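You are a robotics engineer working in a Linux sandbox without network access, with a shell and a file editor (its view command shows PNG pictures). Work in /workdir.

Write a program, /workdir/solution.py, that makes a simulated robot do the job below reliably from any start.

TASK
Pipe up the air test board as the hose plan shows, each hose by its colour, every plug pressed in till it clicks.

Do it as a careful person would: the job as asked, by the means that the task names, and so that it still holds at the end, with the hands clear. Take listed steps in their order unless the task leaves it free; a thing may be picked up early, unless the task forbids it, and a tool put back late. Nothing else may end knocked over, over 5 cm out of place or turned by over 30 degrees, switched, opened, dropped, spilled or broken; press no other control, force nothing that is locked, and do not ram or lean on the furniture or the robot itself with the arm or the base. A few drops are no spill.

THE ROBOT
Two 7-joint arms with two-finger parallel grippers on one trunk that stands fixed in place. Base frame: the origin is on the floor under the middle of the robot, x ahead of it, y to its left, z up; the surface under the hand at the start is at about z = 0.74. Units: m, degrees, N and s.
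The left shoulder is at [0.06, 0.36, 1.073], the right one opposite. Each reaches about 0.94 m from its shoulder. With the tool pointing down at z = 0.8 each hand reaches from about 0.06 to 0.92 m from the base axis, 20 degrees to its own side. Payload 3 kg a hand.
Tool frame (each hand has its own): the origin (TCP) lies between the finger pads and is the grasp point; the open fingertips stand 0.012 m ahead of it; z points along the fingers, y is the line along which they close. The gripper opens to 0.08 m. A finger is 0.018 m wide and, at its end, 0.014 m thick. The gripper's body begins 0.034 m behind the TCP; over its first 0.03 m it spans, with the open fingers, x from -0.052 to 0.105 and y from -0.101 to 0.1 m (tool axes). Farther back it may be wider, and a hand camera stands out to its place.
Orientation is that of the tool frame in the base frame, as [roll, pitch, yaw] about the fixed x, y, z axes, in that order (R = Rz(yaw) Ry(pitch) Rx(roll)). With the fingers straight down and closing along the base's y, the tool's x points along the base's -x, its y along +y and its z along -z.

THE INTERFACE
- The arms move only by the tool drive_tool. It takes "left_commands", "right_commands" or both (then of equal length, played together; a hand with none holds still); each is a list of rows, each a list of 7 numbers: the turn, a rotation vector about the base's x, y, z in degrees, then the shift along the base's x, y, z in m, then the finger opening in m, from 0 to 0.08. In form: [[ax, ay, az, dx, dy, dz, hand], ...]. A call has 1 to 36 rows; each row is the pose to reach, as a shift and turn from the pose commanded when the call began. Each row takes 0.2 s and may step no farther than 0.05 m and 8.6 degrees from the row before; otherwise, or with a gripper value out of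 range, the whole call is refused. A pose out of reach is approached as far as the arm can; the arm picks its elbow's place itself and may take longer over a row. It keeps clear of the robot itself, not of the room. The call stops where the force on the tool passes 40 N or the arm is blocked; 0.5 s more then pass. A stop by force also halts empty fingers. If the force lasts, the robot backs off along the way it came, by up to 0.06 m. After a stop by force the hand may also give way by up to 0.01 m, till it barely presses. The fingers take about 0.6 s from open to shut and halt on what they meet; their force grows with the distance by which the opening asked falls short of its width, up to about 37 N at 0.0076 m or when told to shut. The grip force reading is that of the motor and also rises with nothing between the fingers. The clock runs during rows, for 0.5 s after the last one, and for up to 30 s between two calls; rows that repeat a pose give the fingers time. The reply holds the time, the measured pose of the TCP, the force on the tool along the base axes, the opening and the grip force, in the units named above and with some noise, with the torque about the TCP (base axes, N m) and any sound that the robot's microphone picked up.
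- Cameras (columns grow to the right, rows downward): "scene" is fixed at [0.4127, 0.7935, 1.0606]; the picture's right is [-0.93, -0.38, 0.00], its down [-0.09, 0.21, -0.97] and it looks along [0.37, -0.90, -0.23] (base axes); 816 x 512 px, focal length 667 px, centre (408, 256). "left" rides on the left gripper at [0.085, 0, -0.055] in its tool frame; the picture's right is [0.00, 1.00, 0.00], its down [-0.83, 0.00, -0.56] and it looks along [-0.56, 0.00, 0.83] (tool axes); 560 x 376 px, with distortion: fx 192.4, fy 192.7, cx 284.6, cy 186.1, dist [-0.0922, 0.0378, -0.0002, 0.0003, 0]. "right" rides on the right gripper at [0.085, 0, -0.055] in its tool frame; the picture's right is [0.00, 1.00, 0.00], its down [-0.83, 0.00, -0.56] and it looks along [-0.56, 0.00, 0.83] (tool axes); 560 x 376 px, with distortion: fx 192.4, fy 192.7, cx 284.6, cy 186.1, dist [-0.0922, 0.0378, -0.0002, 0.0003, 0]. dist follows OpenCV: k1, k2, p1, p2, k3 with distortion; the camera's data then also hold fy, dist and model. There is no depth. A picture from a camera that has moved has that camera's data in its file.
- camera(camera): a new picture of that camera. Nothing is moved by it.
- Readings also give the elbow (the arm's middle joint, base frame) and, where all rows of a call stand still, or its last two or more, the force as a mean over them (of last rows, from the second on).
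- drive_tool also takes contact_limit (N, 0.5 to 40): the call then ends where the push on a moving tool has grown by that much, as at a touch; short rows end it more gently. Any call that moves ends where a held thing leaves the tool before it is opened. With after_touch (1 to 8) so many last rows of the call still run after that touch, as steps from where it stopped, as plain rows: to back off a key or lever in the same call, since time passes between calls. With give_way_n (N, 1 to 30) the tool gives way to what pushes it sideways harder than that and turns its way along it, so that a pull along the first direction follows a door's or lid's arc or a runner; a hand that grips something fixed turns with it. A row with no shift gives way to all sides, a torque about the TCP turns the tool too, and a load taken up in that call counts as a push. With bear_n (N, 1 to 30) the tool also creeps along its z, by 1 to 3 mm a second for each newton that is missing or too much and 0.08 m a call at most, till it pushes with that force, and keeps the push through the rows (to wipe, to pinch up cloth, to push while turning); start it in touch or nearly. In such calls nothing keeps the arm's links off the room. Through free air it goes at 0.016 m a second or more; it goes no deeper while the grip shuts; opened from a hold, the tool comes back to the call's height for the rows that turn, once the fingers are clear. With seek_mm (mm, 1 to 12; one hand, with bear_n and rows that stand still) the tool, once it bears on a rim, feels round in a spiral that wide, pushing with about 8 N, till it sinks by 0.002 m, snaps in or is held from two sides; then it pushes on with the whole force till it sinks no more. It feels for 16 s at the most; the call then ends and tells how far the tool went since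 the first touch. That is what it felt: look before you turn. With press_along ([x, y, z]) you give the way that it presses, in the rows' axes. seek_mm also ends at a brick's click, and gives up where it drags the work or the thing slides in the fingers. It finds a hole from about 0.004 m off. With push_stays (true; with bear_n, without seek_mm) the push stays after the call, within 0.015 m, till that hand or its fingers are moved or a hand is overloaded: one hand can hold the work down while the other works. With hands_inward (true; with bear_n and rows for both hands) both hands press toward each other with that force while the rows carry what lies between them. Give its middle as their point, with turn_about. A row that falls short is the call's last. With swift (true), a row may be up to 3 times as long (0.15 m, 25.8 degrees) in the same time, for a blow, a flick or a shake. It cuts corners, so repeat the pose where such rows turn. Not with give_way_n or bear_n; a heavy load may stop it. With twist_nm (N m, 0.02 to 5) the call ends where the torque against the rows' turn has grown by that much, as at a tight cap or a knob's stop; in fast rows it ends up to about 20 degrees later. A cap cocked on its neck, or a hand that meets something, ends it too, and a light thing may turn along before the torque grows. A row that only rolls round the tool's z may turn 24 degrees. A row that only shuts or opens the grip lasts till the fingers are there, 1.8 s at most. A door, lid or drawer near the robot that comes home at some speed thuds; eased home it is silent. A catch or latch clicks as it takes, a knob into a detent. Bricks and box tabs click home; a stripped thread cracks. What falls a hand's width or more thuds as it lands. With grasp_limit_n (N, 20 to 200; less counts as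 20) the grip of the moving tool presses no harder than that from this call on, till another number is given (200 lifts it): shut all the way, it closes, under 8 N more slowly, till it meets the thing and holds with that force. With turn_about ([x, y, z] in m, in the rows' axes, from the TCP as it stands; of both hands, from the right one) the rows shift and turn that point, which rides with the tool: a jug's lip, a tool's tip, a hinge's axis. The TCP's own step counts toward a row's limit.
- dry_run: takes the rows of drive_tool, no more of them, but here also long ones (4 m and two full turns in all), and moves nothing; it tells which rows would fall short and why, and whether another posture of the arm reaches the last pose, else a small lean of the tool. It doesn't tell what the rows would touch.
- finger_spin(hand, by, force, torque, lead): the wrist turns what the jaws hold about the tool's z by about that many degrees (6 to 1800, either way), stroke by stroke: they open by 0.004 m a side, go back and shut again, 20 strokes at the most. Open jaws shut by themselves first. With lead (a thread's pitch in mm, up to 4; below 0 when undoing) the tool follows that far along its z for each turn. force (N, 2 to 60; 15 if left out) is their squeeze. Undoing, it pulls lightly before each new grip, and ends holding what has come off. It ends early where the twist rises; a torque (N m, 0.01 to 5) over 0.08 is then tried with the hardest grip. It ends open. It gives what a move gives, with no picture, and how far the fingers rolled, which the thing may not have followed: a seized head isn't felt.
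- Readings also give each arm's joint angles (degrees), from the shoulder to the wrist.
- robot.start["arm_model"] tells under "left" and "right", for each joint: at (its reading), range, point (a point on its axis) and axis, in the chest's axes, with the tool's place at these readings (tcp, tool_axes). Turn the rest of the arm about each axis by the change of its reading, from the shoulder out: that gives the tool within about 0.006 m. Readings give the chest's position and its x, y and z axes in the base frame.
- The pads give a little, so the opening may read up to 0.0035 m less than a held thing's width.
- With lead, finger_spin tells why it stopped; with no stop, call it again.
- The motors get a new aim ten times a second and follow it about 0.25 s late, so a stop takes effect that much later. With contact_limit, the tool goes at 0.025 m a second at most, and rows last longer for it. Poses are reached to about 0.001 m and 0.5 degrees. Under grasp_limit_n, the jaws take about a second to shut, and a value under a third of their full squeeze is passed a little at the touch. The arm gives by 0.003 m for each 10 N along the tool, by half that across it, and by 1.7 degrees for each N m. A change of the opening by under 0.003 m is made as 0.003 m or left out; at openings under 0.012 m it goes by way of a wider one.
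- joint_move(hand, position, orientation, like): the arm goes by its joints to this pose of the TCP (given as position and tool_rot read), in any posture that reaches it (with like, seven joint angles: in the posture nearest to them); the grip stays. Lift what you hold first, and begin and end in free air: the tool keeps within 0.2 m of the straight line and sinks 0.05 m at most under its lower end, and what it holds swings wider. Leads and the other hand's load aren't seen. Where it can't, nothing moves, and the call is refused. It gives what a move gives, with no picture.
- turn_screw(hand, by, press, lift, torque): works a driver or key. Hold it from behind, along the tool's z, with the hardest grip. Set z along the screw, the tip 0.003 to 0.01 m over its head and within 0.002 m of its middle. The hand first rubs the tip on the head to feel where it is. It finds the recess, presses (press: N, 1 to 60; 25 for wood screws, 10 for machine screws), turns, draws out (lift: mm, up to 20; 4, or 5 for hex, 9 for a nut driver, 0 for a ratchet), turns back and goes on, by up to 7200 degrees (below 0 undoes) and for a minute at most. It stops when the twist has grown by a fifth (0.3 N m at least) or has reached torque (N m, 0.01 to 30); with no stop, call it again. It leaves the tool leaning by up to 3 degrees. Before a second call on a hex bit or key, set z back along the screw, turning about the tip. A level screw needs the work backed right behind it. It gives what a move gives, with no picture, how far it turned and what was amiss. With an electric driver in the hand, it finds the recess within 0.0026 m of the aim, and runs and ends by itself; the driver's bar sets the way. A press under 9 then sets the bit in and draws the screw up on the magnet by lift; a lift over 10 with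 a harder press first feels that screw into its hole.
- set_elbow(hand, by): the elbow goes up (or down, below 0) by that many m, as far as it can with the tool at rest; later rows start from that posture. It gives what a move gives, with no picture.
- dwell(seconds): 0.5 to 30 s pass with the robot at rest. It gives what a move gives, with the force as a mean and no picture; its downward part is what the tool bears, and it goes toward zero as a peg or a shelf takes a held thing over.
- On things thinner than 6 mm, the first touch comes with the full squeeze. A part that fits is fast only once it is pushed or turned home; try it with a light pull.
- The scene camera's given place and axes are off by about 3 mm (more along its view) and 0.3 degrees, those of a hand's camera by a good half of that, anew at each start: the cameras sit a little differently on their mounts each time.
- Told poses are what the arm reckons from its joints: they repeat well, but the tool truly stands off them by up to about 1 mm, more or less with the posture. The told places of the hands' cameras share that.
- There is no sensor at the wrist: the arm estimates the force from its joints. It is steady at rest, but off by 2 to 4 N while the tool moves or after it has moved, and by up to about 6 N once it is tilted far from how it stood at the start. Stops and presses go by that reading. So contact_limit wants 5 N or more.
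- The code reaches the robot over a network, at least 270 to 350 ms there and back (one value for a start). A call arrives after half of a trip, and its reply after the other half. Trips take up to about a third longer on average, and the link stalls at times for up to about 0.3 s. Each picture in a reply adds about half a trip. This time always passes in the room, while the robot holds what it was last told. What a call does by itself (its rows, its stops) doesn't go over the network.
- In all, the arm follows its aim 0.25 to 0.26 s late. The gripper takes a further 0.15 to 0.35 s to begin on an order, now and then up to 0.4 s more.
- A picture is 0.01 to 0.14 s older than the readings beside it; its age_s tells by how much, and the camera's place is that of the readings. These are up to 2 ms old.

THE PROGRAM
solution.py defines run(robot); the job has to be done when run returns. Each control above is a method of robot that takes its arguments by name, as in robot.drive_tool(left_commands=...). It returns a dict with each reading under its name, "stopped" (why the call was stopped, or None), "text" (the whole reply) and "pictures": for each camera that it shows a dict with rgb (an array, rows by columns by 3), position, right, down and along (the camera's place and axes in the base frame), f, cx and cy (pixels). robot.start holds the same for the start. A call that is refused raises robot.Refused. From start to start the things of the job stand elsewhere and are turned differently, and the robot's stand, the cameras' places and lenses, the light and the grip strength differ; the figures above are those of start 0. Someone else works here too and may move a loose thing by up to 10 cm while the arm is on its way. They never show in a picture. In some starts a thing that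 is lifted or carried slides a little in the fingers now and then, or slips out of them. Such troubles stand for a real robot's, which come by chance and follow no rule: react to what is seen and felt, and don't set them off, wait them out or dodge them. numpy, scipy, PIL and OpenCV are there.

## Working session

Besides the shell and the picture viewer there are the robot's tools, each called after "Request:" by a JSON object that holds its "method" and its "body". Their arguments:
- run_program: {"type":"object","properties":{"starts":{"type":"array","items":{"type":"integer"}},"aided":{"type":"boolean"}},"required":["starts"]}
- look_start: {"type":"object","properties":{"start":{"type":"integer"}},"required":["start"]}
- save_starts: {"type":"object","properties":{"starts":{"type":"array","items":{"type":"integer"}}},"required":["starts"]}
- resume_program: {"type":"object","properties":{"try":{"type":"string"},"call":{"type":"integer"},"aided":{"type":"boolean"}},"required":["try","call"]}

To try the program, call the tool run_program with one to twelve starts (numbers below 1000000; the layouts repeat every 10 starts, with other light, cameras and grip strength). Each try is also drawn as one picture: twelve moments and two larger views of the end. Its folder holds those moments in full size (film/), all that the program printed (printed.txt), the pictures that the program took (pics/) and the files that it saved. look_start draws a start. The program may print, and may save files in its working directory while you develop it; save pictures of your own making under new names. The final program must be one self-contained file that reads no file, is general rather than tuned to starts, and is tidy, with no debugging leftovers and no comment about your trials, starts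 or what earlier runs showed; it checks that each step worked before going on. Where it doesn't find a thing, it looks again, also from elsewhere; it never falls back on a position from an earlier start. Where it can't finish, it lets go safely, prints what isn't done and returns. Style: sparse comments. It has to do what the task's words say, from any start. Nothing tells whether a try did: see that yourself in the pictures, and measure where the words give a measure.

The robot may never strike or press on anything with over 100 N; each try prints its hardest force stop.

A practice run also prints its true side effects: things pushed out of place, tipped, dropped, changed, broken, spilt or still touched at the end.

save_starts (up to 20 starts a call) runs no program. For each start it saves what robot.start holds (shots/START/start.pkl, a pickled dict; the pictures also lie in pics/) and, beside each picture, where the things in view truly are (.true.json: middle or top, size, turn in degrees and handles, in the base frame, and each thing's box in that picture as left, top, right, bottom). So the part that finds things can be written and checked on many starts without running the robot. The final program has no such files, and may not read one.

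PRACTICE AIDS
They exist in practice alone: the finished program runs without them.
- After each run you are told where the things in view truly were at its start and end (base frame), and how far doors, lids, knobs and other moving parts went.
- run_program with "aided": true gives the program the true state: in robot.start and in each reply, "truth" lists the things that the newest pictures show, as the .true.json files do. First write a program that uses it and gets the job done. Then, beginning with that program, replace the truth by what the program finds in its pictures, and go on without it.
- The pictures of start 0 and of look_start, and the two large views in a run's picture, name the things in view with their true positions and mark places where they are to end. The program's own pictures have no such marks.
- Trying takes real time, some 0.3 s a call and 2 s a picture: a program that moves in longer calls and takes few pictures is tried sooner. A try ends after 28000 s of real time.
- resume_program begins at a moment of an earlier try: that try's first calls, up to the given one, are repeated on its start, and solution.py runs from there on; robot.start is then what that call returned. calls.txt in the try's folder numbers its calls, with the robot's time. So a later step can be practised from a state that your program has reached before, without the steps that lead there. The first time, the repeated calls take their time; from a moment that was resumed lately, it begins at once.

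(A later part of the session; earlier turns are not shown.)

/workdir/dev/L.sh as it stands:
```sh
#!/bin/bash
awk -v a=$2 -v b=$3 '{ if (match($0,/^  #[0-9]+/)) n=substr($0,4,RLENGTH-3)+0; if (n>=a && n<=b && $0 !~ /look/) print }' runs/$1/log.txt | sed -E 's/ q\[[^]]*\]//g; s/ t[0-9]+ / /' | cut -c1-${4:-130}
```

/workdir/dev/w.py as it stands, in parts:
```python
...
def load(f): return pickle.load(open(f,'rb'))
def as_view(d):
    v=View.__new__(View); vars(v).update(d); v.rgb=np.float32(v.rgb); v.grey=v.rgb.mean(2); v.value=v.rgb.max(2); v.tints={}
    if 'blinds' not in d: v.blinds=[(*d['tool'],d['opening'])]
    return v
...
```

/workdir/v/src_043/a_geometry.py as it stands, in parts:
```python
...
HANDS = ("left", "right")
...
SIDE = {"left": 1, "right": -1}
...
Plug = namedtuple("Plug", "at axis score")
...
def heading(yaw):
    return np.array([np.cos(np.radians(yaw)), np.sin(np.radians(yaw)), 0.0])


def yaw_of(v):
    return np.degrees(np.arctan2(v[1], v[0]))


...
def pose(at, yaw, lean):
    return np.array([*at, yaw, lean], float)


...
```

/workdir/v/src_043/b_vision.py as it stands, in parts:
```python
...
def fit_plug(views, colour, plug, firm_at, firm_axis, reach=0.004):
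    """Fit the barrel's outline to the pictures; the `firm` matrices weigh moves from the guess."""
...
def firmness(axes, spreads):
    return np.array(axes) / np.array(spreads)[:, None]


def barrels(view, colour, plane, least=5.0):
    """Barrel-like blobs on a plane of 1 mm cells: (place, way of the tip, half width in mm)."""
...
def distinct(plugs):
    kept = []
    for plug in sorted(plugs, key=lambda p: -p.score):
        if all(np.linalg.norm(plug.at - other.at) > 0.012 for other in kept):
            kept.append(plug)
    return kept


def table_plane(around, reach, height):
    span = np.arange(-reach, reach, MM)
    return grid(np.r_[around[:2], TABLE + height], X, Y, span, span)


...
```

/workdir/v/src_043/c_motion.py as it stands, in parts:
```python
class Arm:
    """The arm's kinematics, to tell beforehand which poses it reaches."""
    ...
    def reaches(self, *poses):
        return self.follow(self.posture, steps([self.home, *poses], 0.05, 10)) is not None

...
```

```bash
cd /workdir && cat dev/w.py | head -40; cat > v/t_ab.py <<'E'
exec(open('dev/w.py').read())
import pickle
st = pickle.load(open('shots/0/start.pkl','rb'))
arms = {h: Arm(st,h) for h in HANDS}
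for half in (0.06,0.08):
  for x in (0.68,0.66):
    print(half, x, [ (round(y,2), int(all(arms[h].reaches(pose(np.array([x,y,1.03])+half*SIDE[h]*Y, -80*SIDE[h], 15)) for h in HANDS))) for y in np.arange(-0.32,-0.17,0.01)])
E
python3 v/t_ab.py; grep -h "stretched" runs/0{39,43}_*/log.txt | cut -c1-200 | head; dev/L.sh 043_start109 150 166 200 | head -40
```

```text
import sys,pickle,time,glob,json
exec(''.join(open(f).read() for f in sorted(glob.glob('src/[a-e]_*.py'))))
np.set_printoptions(precision=2,suppress=True,linewidth=170)
def load(f): return pickle.load(open(f,'rb'))
def as_view(d):
    v=View.__new__(View); vars(v).update(d); v.rgb=np.float32(v.rgb); v.grey=v.rgb.mean(2); v.value=v.rgb.max(2); v.tints={}
    if 'blinds' not in d: v.blinds=[(*d['tool'],d['opening'])]
    return v
def survey(k):
    D=load(f'runs/011_start{k}/look.pkl'); return [as_view(d) for d in D['views']],D
def img(view,sc=1): return cv2.resize(view.rgb.clip(0,255).astype(np.uint8),None,fx=sc,fy=sc,interpolation=cv2.INTER_CUBIC)
def dots(im,view,pts,sc=1,col=(0,255,0),r=1.5):
    for u in (view.project(np.array(pts).reshape(-1,3))+0.5)*sc-0.5: cv2.circle(im,tuple(int(round(x*16)) for x in u),int(r*16),col,-1,cv2.LINE_AA,4)
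    return im
def draw(view,plugs,sc=1,im=None):
    im=img(view,sc) if im is None else im
    for p in plugs:
        pts,n=outline(view,p.at,p.axis)
        if len(pts): dots(im,view,pts,sc,r=0.5)
        u=(view.project(tip_of(p))+0.5)*sc-0.5; cv2.circle(im,tuple(int(round(x)) for x in u),2,(255,0,255),-1); cv2.putText(im,'%.2f'%p.score,tuple(int(x) for x in u),0,0.4,(255,255,255))
    return im
def tile(ims,cols,out='v/a.png'):
    H=max(i.shape[0] for i in ims);W=max(i.shape[1] for i in ims); rows=(len(ims)+cols-1)//cols
    o=np.zeros((H*rows,W*cols,3),np.uint8)
    for k,i in enumerate(ims): o[k//cols*H:k//cols*H+i.shape[0],k%cols*W:k%cols*W+i.shape[1]]=i
    cv2.imwrite(out,o[...,::-1])
def fitted(k):
    vs,D=survey(k); b,E=load('v/boards.pkl')[k]
    return [v.correct(E[v.hand]) for v in vs],Board(*b['origin'],b['yaw']),E

class Fake:
    Refused=KeyError
    def __init__(s,k): s.start=load(f'shots/{k}/start.pkl')
def job_of(k):
    j=Job(Fake(k)); vs,j.board,j.hands.errors=fitted(k); j.sign=Sign(*load('v/signs.pkl')[k]); return j,vs
0.06 0.68 [(np.float64(-0.32), 0), (np.float64(-0.31), 0), (np.float64(-0.3), 0), (np.float64(-0.29), 0), (np.float64(-0.28), 0), (np.float64(-0.27), 0), (np.float64(-0.26), 0), (np.float64(-0.25), 1), (np.float64(-0.24), 1), (np.float64(-0.23), 1), (np.float64(-0.22), 1), (np.float64(-0.21), 1), (np.float64(-0.2), 1), (np.float64(-0.19), 1), (np.float64(-0.18), 1)]
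0.06 0.66 [(np.float64(-0.32), 0), (np.float64(-0.31), 0), (np.float64(-0.3), 0), (np.float64(-0.29), 0), (np.float64(-0.28), 0), (np.float64(-0.27), 1), (np.float64(-0.26), 1), (np.float64(-0.25), 1), (np.float64(-0.24), 1), (np.float64(-0.23), 1), (np.float64(-0.22), 1), (np.float64(-0.21), 1), (np.float64(-0.2), 1), (np.float64(-0.19), 1), (np.float64(-0.18), 1)]
0.08 0.68 [(np.float64(-0.32), 0), (np.float64(-0.31), 0), (np.float64(-0.3), 0), (np.float64(-0.29), 0), (np.float64(-0.28), 0), (np.float64(-0.27), 1), (np.float64(-0.26), 1), (np.float64(-0.25), 1), (np.float64(-0.24), 1), (np.float64(-0.23), 1), (np.float64(-0.22), 1), (np.float64(-0.21), 1), (np.float64(-0.2), 1), (np.float64(-0.19), 1), (np.float64(-0.18), 1)]
0.08 0.66 [(np.float64(-0.32), 0), (np.float64(-0.31), 0), (np.float64(-0.3), 0), (np.float64(-0.29), 1), (np.float64(-0.28), 1), (np.float64(-0.27), 1), (np.float64(-0.26), 1), (np.float64(-0.25), 1), (np.float64(-0.24), 1), (np.float64(-0.23), 1), (np.float64(-0.22), 1), (np.float64(-0.21), 1), (np.float64(-0.2), 1), (np.float64(-0.19), 1), (np.float64(-0.18), 1)]
  #426 t1273 gap373 room66 need0 l [680.  434.7 958.6] y-0 l0 F[-2  0  0] w50.1 q[-15   9 109  -4  51  -4] r [ 636.4   18.2 1331.8] y80 l15 F[ 2 -1  3] w49.9 q[ 15  43  28 -19 106 -40]  right hand out
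  #167 t483 gap78 room79 need264 l [ 678.9 -211.3 1022.9] y-78 l17 F[ 0 -1  2] w13.0 q[ 34  21  29  -9  74 -35] r [ 680.4 -368.6 1030.5] y80 l16 F[2 0 0] w2.7 q[  5 -11 107  21  59 -96]  left hand out
  #170 t487 gap78 room179 need151 l [ 679.  -211.3 1023.2] y-78 l17 F[-1  0  0] w13.0 q[ 34  21  30  -9  73 -35] r [ 679.8 -369.3 1029.8] y80 l15 F[2 0 0] w2.7 q[  5 -11 107  20  59 -95]  left hand ou
  #173 t492 gap78 room179 need151 l [ 678.4 -210.7 1024.7] y-78 l17 F[-1 -2  1] w13.0 q[ 35  20  28  -8  75 -36] r [ 679.7 -370.6 1029.9] y80 l15 F[ 2 -1 -1] w2.7 q[  5 -11 107  20  59 -96]  left hand
  #176 t496 gap78 room179 need151 l [ 677.3 -210.  1024. ] y-79 l17 F[ 0 -2  1] w13.0 q[ 35  20  28  -8  75 -36] r [ 679.7 -370.4 1029.8] y80 l15 F[ 1 -1 -1] w2.7 q[  5 -11 107  20  59 -95]  left hand
  #152 gap725 room216 need0 l [ 689.8  459.9 1030.2] y0 l0 F[-1  0  3] w79.8 
  #153 gap669 room67 need0 r [ 700.5 -399.6  814.3] y-105 l0 F[ 0 -1 -1] w21.0 
  #155 gap679 room7 need0 r [ 701.  -400.4  753.7] y-106 l0 F[ 0 -2  0] w13.0 
  #156 gap686 room7 need0 r [ 700.9 -400.3  753.8] y-106 l0 F[ 0 -2  0] w2.7 
catch ['left'] after #156
hoist ['right'] after #156
  #157 gap596 room32 need0 r [ 654.4 -311.8 1190.2] y70 l16 F[ 0 -2 -1] w2.7 
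  #158 gap644 room362 need0 r [ 654.6 -312.  1190.6] y70 l45 F[ 2 -1 -2] w2.7 
  #159 gap151 room123 need0 l [ 667.5 -141.6  978. ] y-50 l47 F[-2  1  2] w49.8 
  #161 gap182 room72 need0 l [ 638.  -223.   919.6] y-50 l47 F[-1 -1  1] w49.8 
  #163 gap183 room72 need0 l [ 637.7 -223.1  919.6] y-50 l47 F[-1 -1  1] w49.8 
  sight [ 676.6 -271.9  911.6] slant -2 aside -4 score 1.00
  #165 gap141 room65 need0 l [ 670.5 -264.1  919.7] y-50 l45 F[-2  1  2] w37.8 
  #166 gap141 room65 need0 l [ 670.5 -264.1  919.7] y-50 l45 F[-2  0  2] w13.0 
let_go ['right'] after #166
```

```bash
cd /workdir && dev/L.sh 043_start99 140 200 150; cat runs/043_start99/printed.txt | head; ls runs/043_start99 | head -30
```

```text
  #140 gap39 room11 need237 l [776.7 115.3 917.1] y-80 l32 F[ 1 -2  1] w79.8 r [696.5 -52.5 832.8] y-10 l45 F[-2  0  0] w12.8 
  #141 gap54 room18 need222 r [696.7 -52.2 825.4] y-10 l45 F[-1  0  7] w12.8 
press ['right', '1 A'] after #141
  #142 gap60 room3 need224 r [695.9 -52.4 815.8] y-10 l46 F[ 1  2 19] w12.8  heard: snap
  #143 gap62 room-2 need0 r [696.2 -52.3 816. ] y-10 l45 F[-2  0  0] w23.9 
  height -0.2
  #146 gap57 room20 need0 r [ 631.4 -148.8  961. ] y-10 l45 F[-3  0 -1] w23.9 
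  #147 gap177 room94 need0 l [ 689.7  460.6 1030.2] y0 l0 F[1 0 1] w79.8 r [ 689.4 -459.9 1029.2] y-0 l0 F[-1  0  3] w23.9 
  #148 gap177 room94 need0 l [ 689.6  460.3 1030. ] y-0 l0 F[0 0 2] w79.8 r [ 690.  -460.3 1030. ] y0 l0 F[-1  0  2] w23.9 
fetch [] after #148
  #149 gap693 room198 need0 l [724.4 348.8 947.5] y90 l-34 F[ 1 -2  2] w79.8 r [ 723.7 -472.5  947.5] y-90 l-34 F[ 0  1 -1] w79.8 
  #152 gap582 room212 need0 l [644.6 289.1 986.7] y90 l-34 F[ 1 -1  1] w79.8 r [ 643.9 -411.5  987.5] y-90 l-34 F[ 0  1 -1] w79.8 
  #155 gap634 room238 need0 l [774.9 418.8 987.2] y90 l-34 F[ 1 -1  1] w79.8 r [ 774.  -541.8  987.4] y-90 l-34 F[-1  1  0] w79.8 
  #158 gap422 room181 need0 l [724.4 208.6 987.3] y90 l-34 F[ 1 -1  1] w79.8 r [ 723.5 -331.3  987.4] y-90 l-34 F[-2  0 -1] w79.8 
back_off [] after #160
TROUBLE no blue hose was found in reach
  #161 gap422 room181 need0 l [724.6 208.7 987.3] y90 l-34 F[ 1 -1  1] w79.8 r [ 723.6 -331.4  987.3] y-90 l-34 F[-2  0 -1] w79.8 
  #162 gap422 room181 need0 l [724.6 208.7 987.3] y90 l-34 F[ 1 -1  1] w79.8 r [ 723.6 -331.4  987.3] y-90 l-34 F[-2  0 -1] w79.8 
  #163 gap492 room208 need0 l [ 690.1  460.6 1030.5] y-0 l0 F[ 2 -1  1] w79.8 r [ 689.7 -459.9 1030.3] y-0 l0 F[-1  1  2] w79.8 
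fetch [] after #163
  #164 gap693 room198 need0 l [724.9 348.7 947.7] y90 l-34 F[ 1 -2  2] w79.8 r [ 723.7 -472.   947.3] y-90 l-34 F[-1  1  0] w79.8 
  #167 gap725 room216 need0 l [ 689.8  460.3 1030.4] y0 l0 F[0 0 1] w79.8 
  #168 gap684 room68 need0 r [ 706.9 -357.6  816.4] y-137 l-45 F[-3  1 -2] w36.3 
  #170 gap696 room8 need0 r [ 710.3 -358.9  767.7] y-136 l-46 F[-4  0 20] w28.3 
  #171 gap704 room8 need0 r [ 711.3 -358.1  768.1] y-136 l-46 F[-2  2 20] w0.0 
  #172 gap704 room8 need0 r [ 711.5 -358.6  768.3] y-136 l-46 F[-4 -1  1] w23.9 
back_off [] after #172
TROUBLE the right hand missed its plug
  #173 gap704 room8 need0 l [ 690.1  460.2 1030.2] y0 l0 F[ 0 -1  2] w79.8 r [ 711.5 -358.6  768.3] y-136 l-46 F[-4 -1  1] w23.9 
  #174 gap667 room41 need0 l [ 689.8  460.2 1100.3] y0 l0 F[ 0 -1 -1] w79.8 r [ 707.6 -358.3  956.9] y-136 l-45 F[-3  0 -1] w23.9 
  #175 gap710 room223 need0 l [ 690.   460.4 1029.9] y-0 l0 F[2 0 1] w79.8 r [ 690.2 -459.3 1030.5] y-0 l0 F[-1  0  2] w23.9 
fetch [] after #175
  #176 gap693 room198 need0 l [724.4 349.2 947.2] y90 l-34 F[1 0 1] w79.8 r [ 723.8 -472.3  947.6] y-90 l-34 F[-2  1  0] w80.0 
  #179 gap725 room216 need0 l [ 690.   460.3 1030.6] y-0 l0 F[ 1  0 -1] w79.8 
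  #180 gap671 room68 need0 r [ 689.8 -354.   816. ] y-144 l-45 F[-3  1  0] w35.7 
  #182 gap681 room8 need0 r [ 690.6 -354.8  760.4] y-145 l-45 F[-3  0  8] w27.5 
  #183 gap689 room8 need0 r [ 691.2 -355.2  760.1] y-145 l-45 F[-3  0  9] w12.8 
catch ['left'] after #183
hoist ['right'] after #183
  #184 gap582 room33 need0 r [ 661.3 -320.1 1144.9] y29 l6 F[ 0 -1  0] w12.6 
  #185 gap591 room328 need0 r [ 654.7 -312.3 1190.5] y70 l45 F[-2  2 -1] w12.6 
  #186 gap151 room124 need0 l [ 667.3 -141.6  977.8] y-50 l47 F[ 0 -1  2] w49.8 
  #188 gap189 room64 need0 l [ 628.7 -206.9  917. ] y-50 l47 F[-1 -1  3] w49.8 
  #190 gap196 room64 need0 l [ 628.7 -206.8  917.1] y-50 l47 F[ 0 -1  3] w49.8 
  sight [ 667.2 -254.   909.3] slant -6 aside -3 score 0.91
  #192 gap157 room69 need0 l [ 661.5 -246.2  917.1] y-50 l45 F[0 0 1] w37.8 
  #193 gap157 room69 need0 l [ 661.5 -246.4  917.2] y-50 l45 F[0 0 1] w12.6 
insert ['right', 'PUSHER OUT'] after #193
  #194 gap49 room84 need287 l [ 832.1    0.  1001.6] y-70 l40 F[ 0 -2  1] w12.6 r [ 804.6 -159.7  938.2] y30 l22 F[-2  0  0] w12.6 
  #195 gap43 room23 need201 l [832.2 -29.6 916.9] y-70 l40 F[1 0 2] w12.6 r [ 804.3 -159.5  854.3] y30 l45 F[-3  0  0] w12.6 
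  measured True at [ 1.  -1.1 19.7] angle 41.7 side -0.2 tip [16.6 -1.2 37.2] score 0.66
enter ['right', 'PUSHER OUT'] after #197
sweep ['right', 'PUSHER OUT'] after #197
  #198 gap47 room9 need211 l [832.3 -14.7 917. ] y-70 l40 F[-1 -1  1] w12.6 r [ 800.9 -159.9  839.3] y30 l42 F[-2  0  0] w12.6 
  #199 gap59 room18 need205 r [ 800.9 -159.   831.1] y30 l42 F[-2  2  8] w12.6 
press ['right', 'PUSHER OUT'] after #199
  #200 gap67 room8 need215 r [ 800.1 -159.9  821.3] y30 l42 F[-2  1 15] w12.6  heard: snap
Trying again: no blue hose was found in reach
Trying again: the right hand missed its plug
calls.txt
film
film.png
log.txt
m0035.pkl
m0048.pkl
m0081.pkl
m0094.pkl
m0125.pkl
m0139.pkl
m0197.pkl
m0209.pkl
m0240.pkl
m0254.pkl
m0296.pkl
m0299.pkl
m0306.pkl
m0321.pkl
m0352.pkl
m0365.pkl
pics
printed.txt
s0000.pkl
s0011.pkl
s0019.pkl
s0029.pkl
s0035.pkl
s0036.pkl
s0043.pkl
s0048.pkl
```

```bash
cd /workdir && cat dev/see4.py; rm -f v/a.png; python3 dev/see4.py 2 1.5 043_start99:151 043_start99:166 043_start99:169 043_start99:181; sed -n 1,400p src/b_vision.py | sed -n '/^def lying_plugs/,/^def hanging_plugs/p'
```

```text
# see4.py cols scale run:call ...  whole views, upright
exec(open('dev/w.py').read())
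ims=[]; sc=float(sys.argv[2])
for a in sys.argv[3:]:
    run,n=a.split(':'); run=glob.glob('runs/'+run+'*')[0]; fs=sorted(f for f in glob.glob(run+'/v*.pkl') if int(f[-8:-4])>=int(n))
    if not fs: continue
    D=load(fs[0]); v=as_view(D['view']); im=img(v,sc)[::-1,::-1].copy()
    cv2.putText(im,f"{run[9:]}:{int(fs[0][-8:-4])} {v.hand} {D['step']}",(4,14),0,0.5,(0,255,0),1); ims.append(im)
tile(ims,int(sys.argv[1]))
def lying_plugs(view, colour, around, reach):
    level = firmness(np.eye(3), (0.02, 0.02, 0.0008)), firmness(np.eye(3), (0.5, 0.5, 0.02))
    guesses = barrels(view, colour, table_plane(around, reach, 0.007))
    fits = [fit_plug([view], colour, Plug(at, way, 0), *level) for at, way, _ in guesses]
    return distinct(plug for plug in fits if plug.score > 0.7)


def hanging_plugs(view, colour, around, reach):
```

View /workdir/v/a.png

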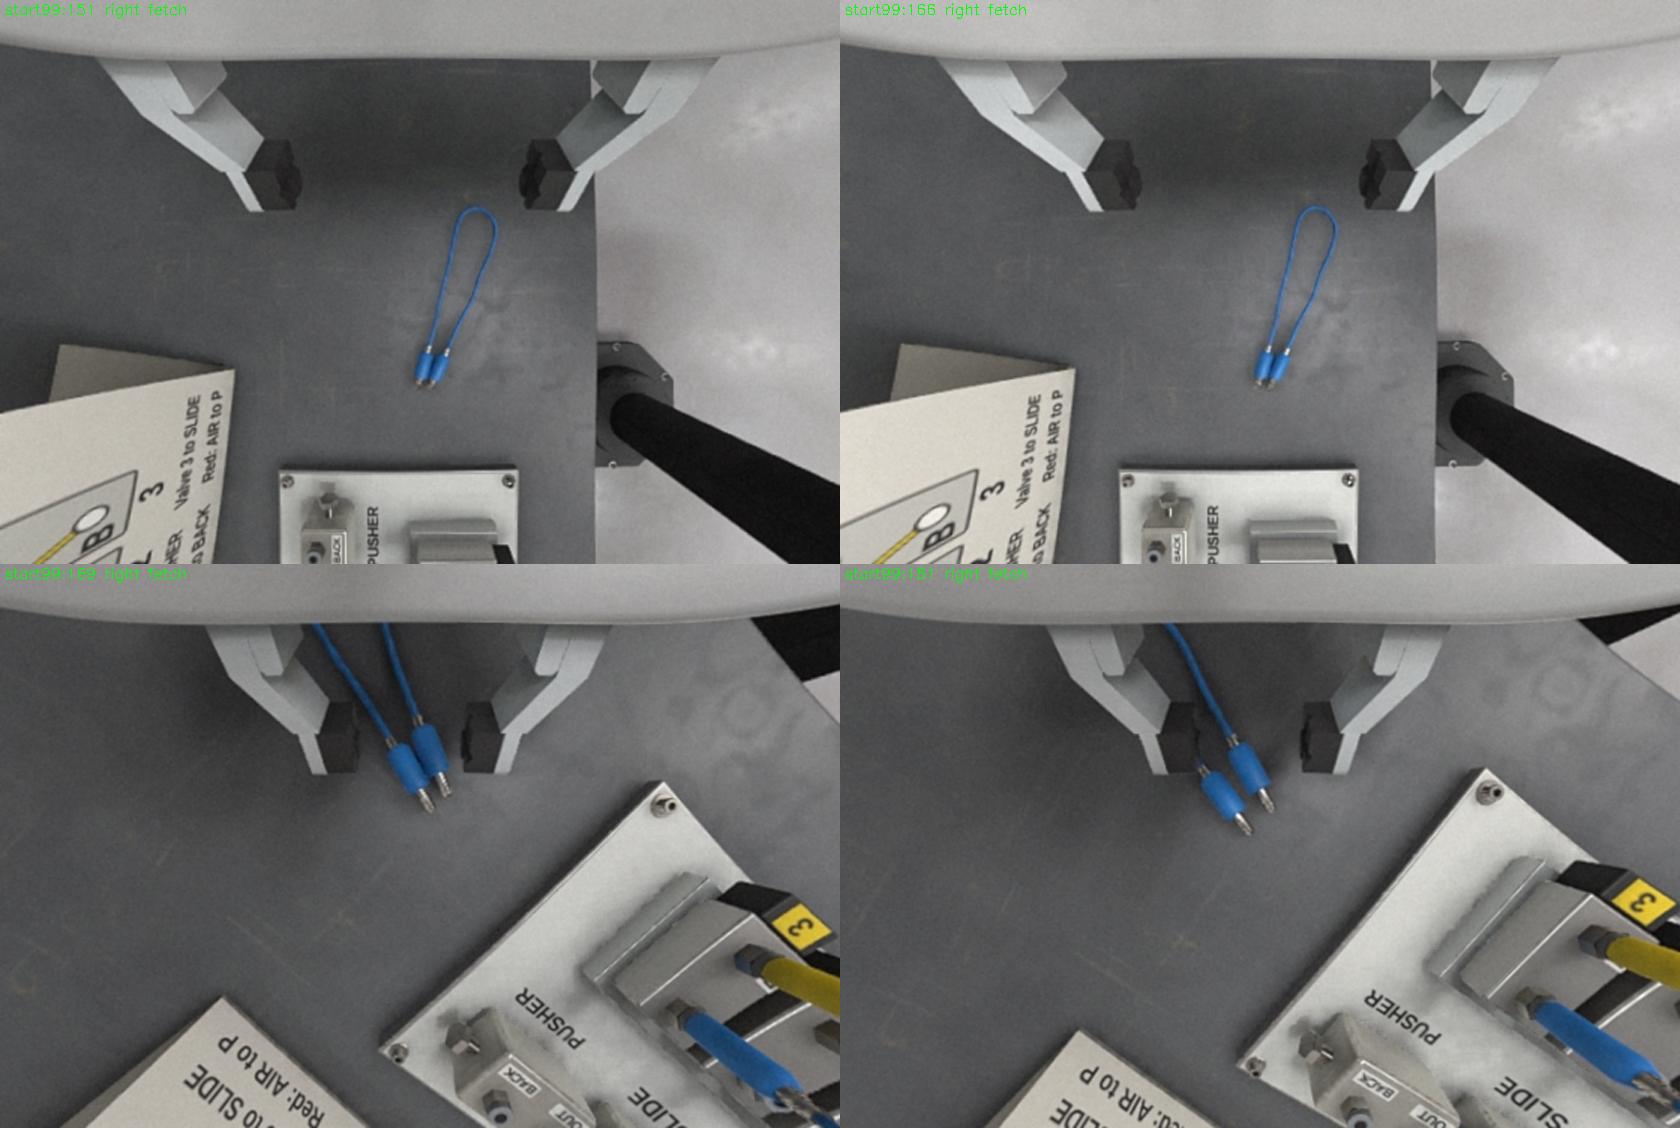

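```bash
cd /workdir && cat src/b_vision.py
```

```text
class View:
    """A picture with its camera; `blinds` are the places, axes and openings of the hands in it."""

    def __init__(self, picture, hand=None, blinds=()):
        self.hand, self.blinds = hand, blinds
        rgb = picture["rgb"].astype(np.float32)
        cast = np.median(rgb[::4, ::4] / (rgb[::4, ::4].mean(2, keepdims=True) + 1), (0, 1))
        self.rgb = rgb / np.clip(cast / cast.mean(), 0.85, 1.15)
        self.grey, self.value = self.rgb.mean(2), self.rgb.max(2)
        self.focal = np.array([picture["f"], picture.get("fy", picture["f"])])
        self.centre = np.array([picture["cx"], picture["cy"]])
        self.dist = np.array(picture.get("dist", np.zeros(5)), float)
        u, _, v = np.linalg.svd(np.array([picture[k] for k in ("right", "down", "along")], float))
        self.at, self.axes = self.told = np.array(picture["position"], float), u @ v
        self.tints = {}

    def correct(self, error, sway=np.zeros(6)):
        at, axes = self.told
        self.at = at + axes.T @ error[:3] + sway[:3]
        self.axes = turned(error[3:]) @ axes @ turned(sway[3:])
        return self

    def project(self, points):
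        c = (points - self.at) @ self.axes.T
        depth = np.maximum(c[..., 2], 0.01)
        x, y = c[..., 0] / depth, c[..., 1] / depth
        k1, k2, p1, p2, k3 = self.dist
        r2 = np.minimum(x * x + y * y, 4.0)
        k = 1 + r2 * (k1 + r2 * (k2 + r2 * k3))
        u = x * k + 2 * p1 * x * y + p2 * (r2 + 2 * x * x)
        v = y * k + 2 * p2 * x * y + p1 * (r2 + 2 * y * y)
        return np.where(c[..., 2:] > 0.01, np.stack([u, v], -1) * self.focal + self.centre, -99.0)

    def sample(self, image, points):
        return pixels(image, self.project(points))

    def sees(self, points):
        """Whether points lie in the picture and clear of the hands."""
        uv = self.project(points)
        seen = np.all((uv > 3) & (uv < np.array(self.grey.shape[::-1]) - 4), -1)
        for at, axes, opening in self.blinds:
            eye, ends = (self.at - at) @ axes, (points - at) @ axes
            for box in hand_boxes(opening)[:5] * MM:
                cuts = (box.reshape(3, 2) + [-0.0013, 0.0013] - eye[:, None]) / (ends - eye + 1e-9)[..., None]
                seen &= cuts.min(-1).max(-1).clip(0) > cuts.max(-1).min(-1).clip(None, 1)
        return seen

    def tint(self, colour):
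        """How much of that colour each pixel holds: 0 for all greys."""
        if colour not in self.tints:
            r, g, b = np.moveaxis(self.rgb, 2, 0)
            if colour == "blue":
                tint = np.minimum(b - r, np.minimum(2.8 * (g - r), 2.6 * (b - g)))
            elif colour == "yellow":
                tint = np.minimum(r, g) - b
            else:
                tint = r - np.maximum(g, b) - 2 * np.maximum(g - b - 0.1 * r, 0)
            self.tints[colour] = tint
        return self.tints[colour]

    def purity(self, colour):
        """About 1 on a hose or plug of that colour, whatever the light."""
        return self.tint(colour) / (0.62 * self.value + 8)


def pixels(image, uv):
    flat = uv.reshape(-1, uv.shape[-2], 2).astype(np.float32)
    return cv2.remap(image, flat, None, cv2.INTER_LINEAR).reshape(uv.shape[:-1])


def hand_boxes(opening):
    """The hand as boxes in mm along the tool's axes: fingers, body, cable box, wrist."""
    g = opening / 2 / MM
    return np.array([
        (-9, 9, g, g + 14.5, -9, 12), (-9, 9, -g - 14.5, -g, -9, 12),
        (-10, 10, g + 4, g + 26, -34, -14), (-10, 10, -g - 26, -g - 4, -34, -14),
        (-22, 22, -101, 100, -60, -34), (-31, 31, -101, 100, -100, -60),
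        (-52, -22, -18, 18, -90, -44), (-45, 45, -45, 45, -260, -100),
    ])


def spot_board(views):
    """Rough place of the board, from the pattern of its dark port mouths."""
    xs, ys = np.arange(0.42, 1.04, MM), np.arange(-0.5, 0.5, MM)
    plane = grid(Z * (TABLE + PORT_HEIGHT), X, Y, xs, ys)
    rim = [(round(5 * np.cos(a)), round(5 * np.sin(a))) for a in np.arange(12) * np.pi / 6]
    dark = np.zeros(plane.shape[:2], np.float32)
    for view in views:
        level = cv2.GaussianBlur(np.log(view.sample(view.value, plane) + 20), (0, 0), 1.0)
        hole = np.min([np.roll(level, step, (0, 1)) for step in rim], 0) - level
        dark = np.maximum(dark, cv2.dilate(hole.clip(0, 0.3), np.ones((5, 5))))
    best = (-1, None)
    for yaw in range(-25, 26):
        steps = np.round(np.array(list(PORTS.values())) @ turned(Z * np.radians(yaw))[:2, :2].T).astype(int)
        total = sum(dark[110 + u:400 + u, 240 + v:760 + v] for u, v in steps)
        total = cv2.GaussianBlur(total, (0, 0), 1.5)
        i, j = np.unravel_index(total.argmax(), total.shape)
        if total[i, j] > best[0]:
            best = total[i, j], Board(xs[110 + i], ys[240 + j], TABLE + PORT_HEIGHT, yaw)
    return best[1]


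def find_mouth(view, at, reach):
    """The pixel of the open port mouth near `at`, or None."""
    sight = view.at - at
    if not view.sees(at) or sight[2] < 0.33 * np.linalg.norm(sight) or np.linalg.norm(sight) > 0.33:
        return None
    step, half = 0.25 * MM, 22
    radius = np.hypot(*np.mgrid[-half:half + 1, -half:half + 1]) * step
    pattern = np.clip((radius - 0.0031) / 0.0008 + 0.5, 0, 1).astype(np.float32)
    n = round(reach / step)
    span = np.arange(-n - half, n + half + 1) * step
    patch = view.sample(view.grey, grid(at, X, Y, span, span))
    match = cv2.matchTemplate(patch, pattern, cv2.TM_CCOEFF_NORMED, mask=np.float32(radius < 0.0056))
    match = np.nan_to_num(match, posinf=0, neginf=0)
    i, j = np.unravel_index(match.argmax(), match.shape)
    if match[i, j] < 0.82 or min(i, j) == 0 or max(i, j) == 2 * n:
        return None
    di, dj = [(a - c) / (2 * (a + c - 2 * b) - 1e-9) for a, b, c in (match[i - 1:i + 2, j], match[i, j - 1:j + 2])]
    return view.project(at + np.array([i + di - n, j + dj - n, 0]) * step)


def find_mouths(view, board, names, reach):
    found = {name: find_mouth(view, board.port(name), reach) for name in names}
    return {name: uv for name, uv in found.items() if uv is not None}


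def adjust(views, board, errors, reach):
    """Fit the board's place and the two cameras' mounting errors to the port mouths seen."""
    seen = [find_mouths(view.correct(errors[view.hand]), board, PORTS, reach) for view in views]
    spread = np.r_[0.05, 0.05, 0.002, 0.1, ([0.0015] * 3 + [0.003] * 3) * 2, ([0.0004] * 3 + [0.001] * 3) * len(views)]
    first = np.r_[board.origin, np.radians(board.yaw), np.zeros(len(spread) - 4)]
    first[2] = TABLE + PORT_HEIGHT

    def unpack(x):
        x = first + x * spread
        return Board(*x[:3], np.degrees(x[3])), dict(zip(HANDS, x[4:16].reshape(2, 6))), x[16:].reshape(-1, 6)

    def misfit(x):
        guess, mounts, sways = unpack(x)
        rows = [x]
        for view, mouths, sway in zip(views, seen, sways):
            if mouths:
                view.correct(mounts[view.hand], sway)
                off = view.project(np.array([guess.port(n) for n in mouths])) - list(mouths.values())
                rows.append(np.arcsinh(off.ravel() / 0.15))
        return np.concatenate(rows)

    fit = least_squares(misfit, np.zeros(len(spread)), max_nfev=25)
    good = np.sum(np.abs(fit.fun[len(spread):]).reshape(-1, 2).max(1) < 2)
    board, errors, _ = unpack(fit.x)
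    for view in views:
        view.correct(errors[view.hand])
    return board, errors, good


def anchor(view, board, names, near):
    """Shift the camera so that the port mouths round a place fall where the picture has them."""
    rows, wants = [np.eye(3) / 0.0008], [np.zeros(3)]
    for name, uv in find_mouths(view, board, names, 0.003).items():
        at = board.port(name)
        weight = 1 / (0.2 + 3 * np.linalg.norm(at - near))
        rows.append((view.project(at - np.eye(3) * 1e-5) - view.project(at)).T / 1e-5 * weight)
        wants.append((uv - view.project(at)) * weight)
    view.at = view.at + np.linalg.lstsq(np.vstack(rows), np.concatenate(wants), rcond=None)[0]
    return view


def spot_sign(views, board):
    """Place of the hose plan, from the pattern of its white port circles."""
    spots = []
    for view in views:
        level = np.log(view.rgb.min(2) + 10)
        spots.append((cv2.GaussianBlur(level, (0, 0), 1.6) - cv2.GaussianBlur(level, (0, 0), 3.5)).clip(-0.1, 0.1))

    def search(at, yaw, reach, step, turns):
        span = np.arange(-reach, reach + step / 2, step)
        feet = grid(at, X, Y, span[np.abs(span) < 0.15], span)
        for turn in turns:
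            sign = Sign(0, 0, yaw + turn)
            total = sum(view.sample(spot, feet + sign.port(n)) for view, spot in zip(views, spots) for n in PORTS)
            yield total.max(), Sign(*feet[np.unravel_index(total.argmax(), total.shape)][:2], sign.yaw)

    rough = sorted(search(board.at(290, 0) * [1, 1, 0], 0, 0.3, 0.004, range(-36, 37, 2)), key=lambda f: -f[0])
    fine = (found for _, sign in rough[:4]
            for found in search(sign.origin * [1, 1, 0], sign.yaw, 0.006, MM, np.arange(-2, 2.1, 0.5)))
    return max(fine, key=lambda f: f[0])[1]


def read_plan(views, sign):
    """The drawn lines as (colour, first port, second port), in the order of work."""
    lines = []
    for ends in itertools.combinations(PORTS, 2):
        a, b = sign.port(ends[0]), sign.port(ends[1])
        way, length = unit(b - a), np.linalg.norm(b - a)
        across = np.cross(way, sign.axes[:, 2])
        strip = grid(a, way, across, np.arange(0.01, length - 0.01, 0.002), np.arange(-2, 3) * MM)
        for colour in COLOURS:
            drawn = np.max([view.sample(view.purity(colour), strip).max(1) for view in views], 0)
            lines.append((np.mean(drawn > 0.2), colour, *sorted(ends, key=PORTS.get, reverse=True)))
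    plan = []
    for share, colour, first, second in sorted(lines, reverse=True):
        if share > 0.6 and not any(first in link or second in link for link in plan):
            plan.append((colour, first, second))
    return sorted(plan, key=lambda link: list(PORTS).index(link[1]))


def outline(view, at, axis):
    """Points round the barrel's silhouette, with their outward normals in the picture."""
    across = unit(np.cross(axis, view.at - at))
    angles = np.linspace(0, 2 * np.pi, 48, endpoint=False)[:, None]
    ring = np.cos(angles) * across + np.sin(angles) * np.cross(across, axis)
    points = np.concatenate([at + along * axis + radius * ring for along, radius in RIMS])
    hull = cv2.convexHull(view.project(points).astype(np.float32), returnPoints=False).ravel()
    points = points[np.r_[hull, hull[0]]]
    edges = np.diff(view.project(points), axis=0)
    lengths = np.linalg.norm(edges, axis=1) + 1e-9
    run = np.r_[0, np.cumsum(lengths)]
    stops = (np.arange(72) + 0.5) / 72 * run[-1]
    normals = (edges[:, ::-1] * [1, -1] / lengths[:, None])[np.searchsorted(run, stops) - 1]
    points = np.stack([np.interp(stops, run, column) for column in points.T], 1)
    sides = np.abs((points - at) @ across) > 0.003
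    points, normals = points[sides], normals[sides]
    front = unit(np.cross(across, axis) + np.linspace(-0.3, 0.3, 5)[:, None] * across)
    for way, rims in BANDS:
        normal = way * unit(view.project(at + MM * axis) - view.project(at))
        edge = max((at + along * axis + radius * front for along, radius in rims),
                   key=lambda arc: view.project(arc[2]) @ normal)
        points, normals = np.r_[points, edge], np.r_[normals, [normal] * len(edge)]
    seen = view.sees(points)
    return points[seen], normals[seen]


def find_edges(view, colour, uv, normals, reach):
    """How far along each normal the colour ends, and how sharply."""
    steps = np.arange(-reach - 1, reach + 1.01, 0.25)
    profile = pixels(view.tint(colour), uv[:, None] + steps[:, None] * normals[:, None]).clip(0)
    drop, steps = profile[:, :-8] - profile[:, 8:], steps[4:-4]
    peak = (drop * np.exp(-0.3 * (steps / reach) ** 2)).argmax(1)
    top = drop[np.arange(len(uv)), peak]
    near = np.abs(steps - steps[peak][:, None]) < 1.3
    share = near * (drop - 0.6 * top[:, None]).clip(0) + 1e-9
    return (share * steps).sum(1) / share.sum(1), top / (np.percentile(profile.max(1), 70) + 10)


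def fit_plug(views, colour, plug, firm_at, firm_axis, reach=0.004):
    """Fit the barrel's outline to the pictures; the `firm` matrices weigh moves from the guess."""
    at, axis, score = plug.at, plug.axis, 0.0
    for share in (1, 1, 0.6, 0.4, 0.25, 0.15, 0.1, 0.1):
        # Unknowns: shift, turn, and how many pixels the blur eats off the outline.
        prior = np.zeros((8, 7))
        prior[:3, :3], prior[3:6, 3:6] = firm_at, firm_axis @ np.cross(np.eye(3), axis).T
        prior[6, 3:6], prior[7, 6] = 100 * axis, 20
        rows, wants = [prior], [firm_at @ (plug.at - at), firm_axis @ (plug.axis - axis), [0, 20 * 0.24]]
        scores = []
        for view in views:
            points, normals = outline(view, at, axis)
            if len(points) < 8:
                continue
            uv = view.project(points)
            span = max(2.0, share * reach * view.focal[0] / np.linalg.norm(view.at - at))
            off, sharp = find_edges(view, colour, uv, normals, span)
            slope = np.stack([((view.project(points + e * 1e-5) - uv) * normals).sum(1) / 1e-5 for e in np.eye(3)], 1)
            weight = np.clip((sharp - 0.15) / 0.25, 0, 1) / np.hypot(1, (off + 0.24) / (0.25 * span)) / 0.4
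            rows.append(np.c_[slope, np.cross(points - at, slope), -np.ones(len(off))] * weight[:, None])
            wants.append(off * weight)
            core = at + np.linspace(-0.013, 0.006, 9)[:, None] * axis
            shown = view.sees(core)
            filled = np.mean(view.sample(view.purity(colour), core)[shown] > 0.45) if shown.any() else 1
            scores.append(filled * np.mean((sharp > 0.2) & (np.abs(off + 0.24) < 0.7)))
        step = np.linalg.lstsq(np.vstack(rows), np.concatenate(wants), rcond=None)[0]
        at, axis, score = at + step[:3], turned(step[3:6]) @ axis, np.mean(scores or [0])
    return Plug(at, axis, score)


def height_over(views, colour, port):
    """How far a plug stands over its seat in this port; 0 if it can't be seen.

    The search goes by its upper edges, since a pinched hose may look like the barrel's lower end."""
    heights, seat = np.arange(-8, 29) * 0.25 * MM, port + SEAT * Z
    match = np.zeros(len(heights))
    for view in views:
        points, normals = outline(view, seat, -Z)
        if len(points):
            uv = view.project(points + heights[:, None, None] * Z)
            inside, outside = (pixels(view.purity(colour), uv + way * normals).clip(0.15, 0.8) for way in (-1.3, 0.9))
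            match += (inside - outside).clip(0) @ (points[:, 2] > seat[2] + 0.011)
    upright = firmness(np.eye(3), (0.0005, 0.0005, 0.002)), firmness(np.eye(3), (0.01, 0.01, 0.01))
    fit = fit_plug(views, colour, Plug(seat + heights[match.argmax()] * Z, -Z, 0), *upright, 0.0015)
    return (fit.at - seat)[2] if fit.score > 0.25 else 0


def centred(view, colour, plug, side):
    """The plug shifted along `side` to the middle of its barrel in the picture."""
    span = np.linspace(-0.012, 0.012, 97)
    barrel = grid(plug.at, plug.axis, side, np.arange(-14, 8) * MM, span)
    cover = view.sample(view.purity(colour), barrel).clip(0.3, 0.6) - 0.3
    return plug._replace(at=plug.at + np.median(cover @ span / (cover.sum(1) + 1e-6)).clip(-0.002, 0.002) * side)


def firmness(axes, spreads):
    return np.array(axes) / np.array(spreads)[:, None]


def barrels(view, colour, plane, least=5.0):
    """Barrel-like blobs on a plane of 1 mm cells: (place, way of the tip, half width in mm)."""
    mask = np.float32(view.sample(view.purity(colour), plane) > 0.5)
    depth = cv2.distanceTransform(np.uint8(mask), cv2.DIST_L2, 5)
    bulk = cv2.GaussianBlur(depth, (0, 0), 2.5)
    peaks = np.argwhere((bulk == cv2.dilate(bulk, np.ones((9, 9)))) & (depth >= least) & (depth < 13))
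    along, aside = np.mgrid[-36:28, -13:14].reshape(2, -1).astype(float)
    wide = np.abs(aside)
    zones = (((along > -14) & (along < 14) & (wide < 6), 1.0), ((np.abs(along) < 12) & (wide > 9), -0.5),
             ((along > 18) & (wide < 6), -0.5), ((along < -25) & (wide < 4), 0.6))
    pattern = sum(zone * weight / zone.sum() for zone, weight in zones)
    angles = np.radians(np.arange(0, 360, 6))[:, None]
    rows, columns = along * np.cos(angles) - aside * np.sin(angles), along * np.sin(angles) + aside * np.cos(angles)
    found = []
    for i, j in peaks:
        scale = np.clip(depth[i, j] / 7.3, 0.75, 1.35)
        k = (pixels(mask, np.stack([j + columns * scale, i + rows * scale], -1)) @ pattern).argmax()
        way = np.cos(angles[k]) * (plane[1, 0] - plane[0, 0]) + np.sin(angles[k]) * (plane[0, 1] - plane[0, 0])
        found.append((plane[i, j] + 4 * way * scale, unit(way), depth[i, j]))
    return found


def distinct(plugs):
    kept = []
    for plug in sorted(plugs, key=lambda p: -p.score):
        if all(np.linalg.norm(plug.at - other.at) > 0.012 for other in kept):
            kept.append(plug)
    return kept


def table_plane(around, reach, height):
    span = np.arange(-reach, reach, MM)
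    return grid(np.r_[around[:2], TABLE + height], X, Y, span, span)


def lying_plugs(view, colour, around, reach):
    level = firmness(np.eye(3), (0.02, 0.02, 0.0008)), firmness(np.eye(3), (0.5, 0.5, 0.02))
    guesses = barrels(view, colour, table_plane(around, reach, 0.007))
    fits = [fit_plug([view], colour, Plug(at, way, 0), *level) for at, way, _ in guesses]
    return distinct(plug for plug in fits if plug.score > 0.7)


def hanging_plugs(view, colour, around, reach):
    span, sight = np.arange(-reach, reach, MM), unit((around - view.at) * [1, 1, 0])
    loose = firmness(np.eye(3), (0.03, 0.03, 0.03)), firmness(np.eye(3), (0.15, 0.15, 0.15))
    fits = []
    for at, way, width in barrels(view, colour, grid(around, np.cross(sight, Z), Z, span, span), 4.5):
        at, ways = view.at + (at - view.at) * 7.3 / width, (-Z, way if way[2] < 0.3 else -way)
        for way, toward in itertools.product(ways, (0, 0.7, -0.7)):
            fit = fit_plug([view], colour, Plug(at, unit(way + toward * sight), 0), *loose)
            fits.append(fit._replace(score=fit.score - 0.1 * (1 + fit.axis[2])))
            if fits[-1].score > 0.9:
                break
    return distinct(plug for plug in fits if plug.score > 0.6 and np.linalg.norm(plug.at - around) < 1.3 * reach)


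def uncovered(view, colour, plug):
    """The share of a lying hose that shows, from this plug on, before something covers it."""
    plane = table_plane(plug.at - 0.08 * plug.axis, 0.12, 0.003)
    mask = view.sample(view.purity(colour), plane) > 0.4
    labels = cv2.connectedComponents(np.uint8(mask))[1]
    root = mask & (np.linalg.norm(plane - (plug.at - 0.036 * plug.axis), axis=2) < 0.008)
    return min(1, np.isin(labels, labels[root]).sum() / (6000 * HANG[colour]))
```

```bash
cd /workdir && cat > v/t_ly.py <<'E'
exec(open('dev/w.py').read())
def lying2(view, colour, around, reach, verbose=False):
    level = firmness(np.eye(3), (0.02, 0.02, 0.0008)), firmness(np.eye(3), (0.5, 0.5, 0.02))
    found = []
    for at, way, width in barrels(view, colour, table_plane(around, reach, 0.007)):
        f = fit_plug([view], colour, Plug(at, way, 0), *level)
        if verbose: print('   blob', at*1000, 'yaw %.0f w %.1f'%(yaw_of(way), width), 'fit', f.at*1000, '%.0f %.2f'%(yaw_of(f.axis), f.score))
        if f.score <= 0.7 and width > 8.5:
            mid = at - 0.004*way*np.clip(width/7.3,0.75,1.35)
            fs = [fit_plug([view], colour, Plug(mid + 0.004*heading(y) + s*heading(y+90), heading(y), 0), *level) for y in range(0,360,30) for s in (0.007,-0.007)]
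            for g in distinct(fs)[:4]: print('       ', g.at*1000, '%.0f %.2f'%(yaw_of(g.axis), g.score))
src = open('src/b_vision.py').read()
i = src.index('def barrels'); j = src.index('def distinct')
exec(src[i:j].replace('depth < 13','depth < 17'))
for run, ns in (('043_start99',(151,154,157,160,166,169)),('043_start109',(151,154))):
    for n in ns:
        D = load(f'runs/{run}/v{n:04d}.pkl'); v = as_view(D['view'])
        print(run, n, v.hand); t=time.time(); lying2(v,'blue',v.at,0.35,True); print(time.time()-t)
E
python3 v/t_ly.py
```

```text
043_start99 151 right
   blob [ 708.15 -349.65  747.  ] yaw 54 w 13.0 fit [ 712.74 -352.46  746.89] 74 0.86
0.08219051361083984
043_start99 154 right
   blob [ 708.35 -349.95  747.  ] yaw 54 w 13.4 fit [ 712.69 -352.94  747.01] 73 0.72
   blob [ 718.72 -122.8   747.  ] yaw -108 w 8.6 fit [ 718.12 -125.5   747.07] -114 0.43
        [ 720.68 -120.21  747.  ] 64 0.49
        [ 708.49 -125.23  747.02] 157 0.22
        [ 724.94 -132.97  747.03] -26 0.21
        [ 724.74 -108.85  747.13] 47 0.09
   blob [812.6  -85.05 747.  ] yaw -12 w 6.4 fit [812.76 -88.9  746.99] -24 0.30
0.41910839080810547
043_start99 157 right
   blob [ 707.35 -350.25  747.  ] yaw 54 w 14.0 fit [ 712.58 -352.78  746.97] 67 0.44
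        [ 712.99 -352.96  747.  ] 74 0.78
        [ 697.63 -350.67  746.97] 65 0.71
        [ 700.89 -364.    747.1 ] -150 0.25
0.3759148120880127
043_start99 160 right
   blob [700.17  -1.22 747.  ] yaw -90 w 8.4 fit [700.74  -6.85 747.12] -80 0.47
   blob [ 700.75 -144.65  747.  ] yaw -96 w 7.4 fit [ 702.05 -139.88  747.06] -90 0.42
   blob [701.67  -7.3  747.  ] yaw -84 w 8.6 fit [700.89  -7.49 747.1 ] -80 0.53
        [701.89  -1.04 747.12] 92 0.56
        [693.13 -10.08 747.03] 177 0.23
        [710.94 -10.66 747.05] -1 0.22
   blob [ 708.35 -351.25  747.  ] yaw 54 w 13.4 fit [ 712.63 -353.02  746.96] 75 0.85
   blob [ 812.16 -108.31  747.  ] yaw 6 w 5.0 fit [ 807.46 -106.16  746.83] -1 0.20
   blob [842.68  30.38 747.  ] yaw 0 w 6.4 fit [842.94  35.55 747.01] -8 0.69
0.43159055709838867
043_start99 166 right
   blob [ 708.15 -350.25  747.  ] yaw 54 w 13.0 fit [ 713.04 -352.42  746.78] 73 0.83
0.04945874214172363
043_start99 169 right
   blob [694.56 -26.5  747.  ] yaw 96 w 12.0 fit [692.31 -25.13 746.73] 135 0.17
        [689.65 -34.58 747.1 ] 97 0.40
        [701.   -44.18 747.1 ] -87 0.36
        [698.96 -24.29 747.01] 99 0.24
   blob [696.56 -71.24 747.  ] yaw -96 w 12.0 fit [696.25 -66.1  746.83] -115 0.24
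        [693.25 -65.92 747.24] 97 0.32
        [701.47 -55.33 747.19] 93 0.29
        [697.27 -77.63 746.97] -172 0.20
   blob [ 710.29 -349.5   747.  ] yaw 54 w 11.6 fit [ 713.47 -352.58  747.22] 74 0.93
0.7419450283050537
043_start109 151 right
   blob [ 710.38 -348.49  747.  ] yaw 48 w 12.4 fit [ 713.06 -351.58  746.88] 75 0.97
0.05777406692504883
043_start109 154 right
   blob [ 697.77 -348.72  747.  ] yaw 66 w 8.0 fit [ 697.05 -349.88  746.71] 65 0.92
   blob [ 712.95 -348.22  747.  ] yaw 78 w 8.4 fit [ 713.5  -352.46  746.64] 74 0.97
0.07174396514892578
```

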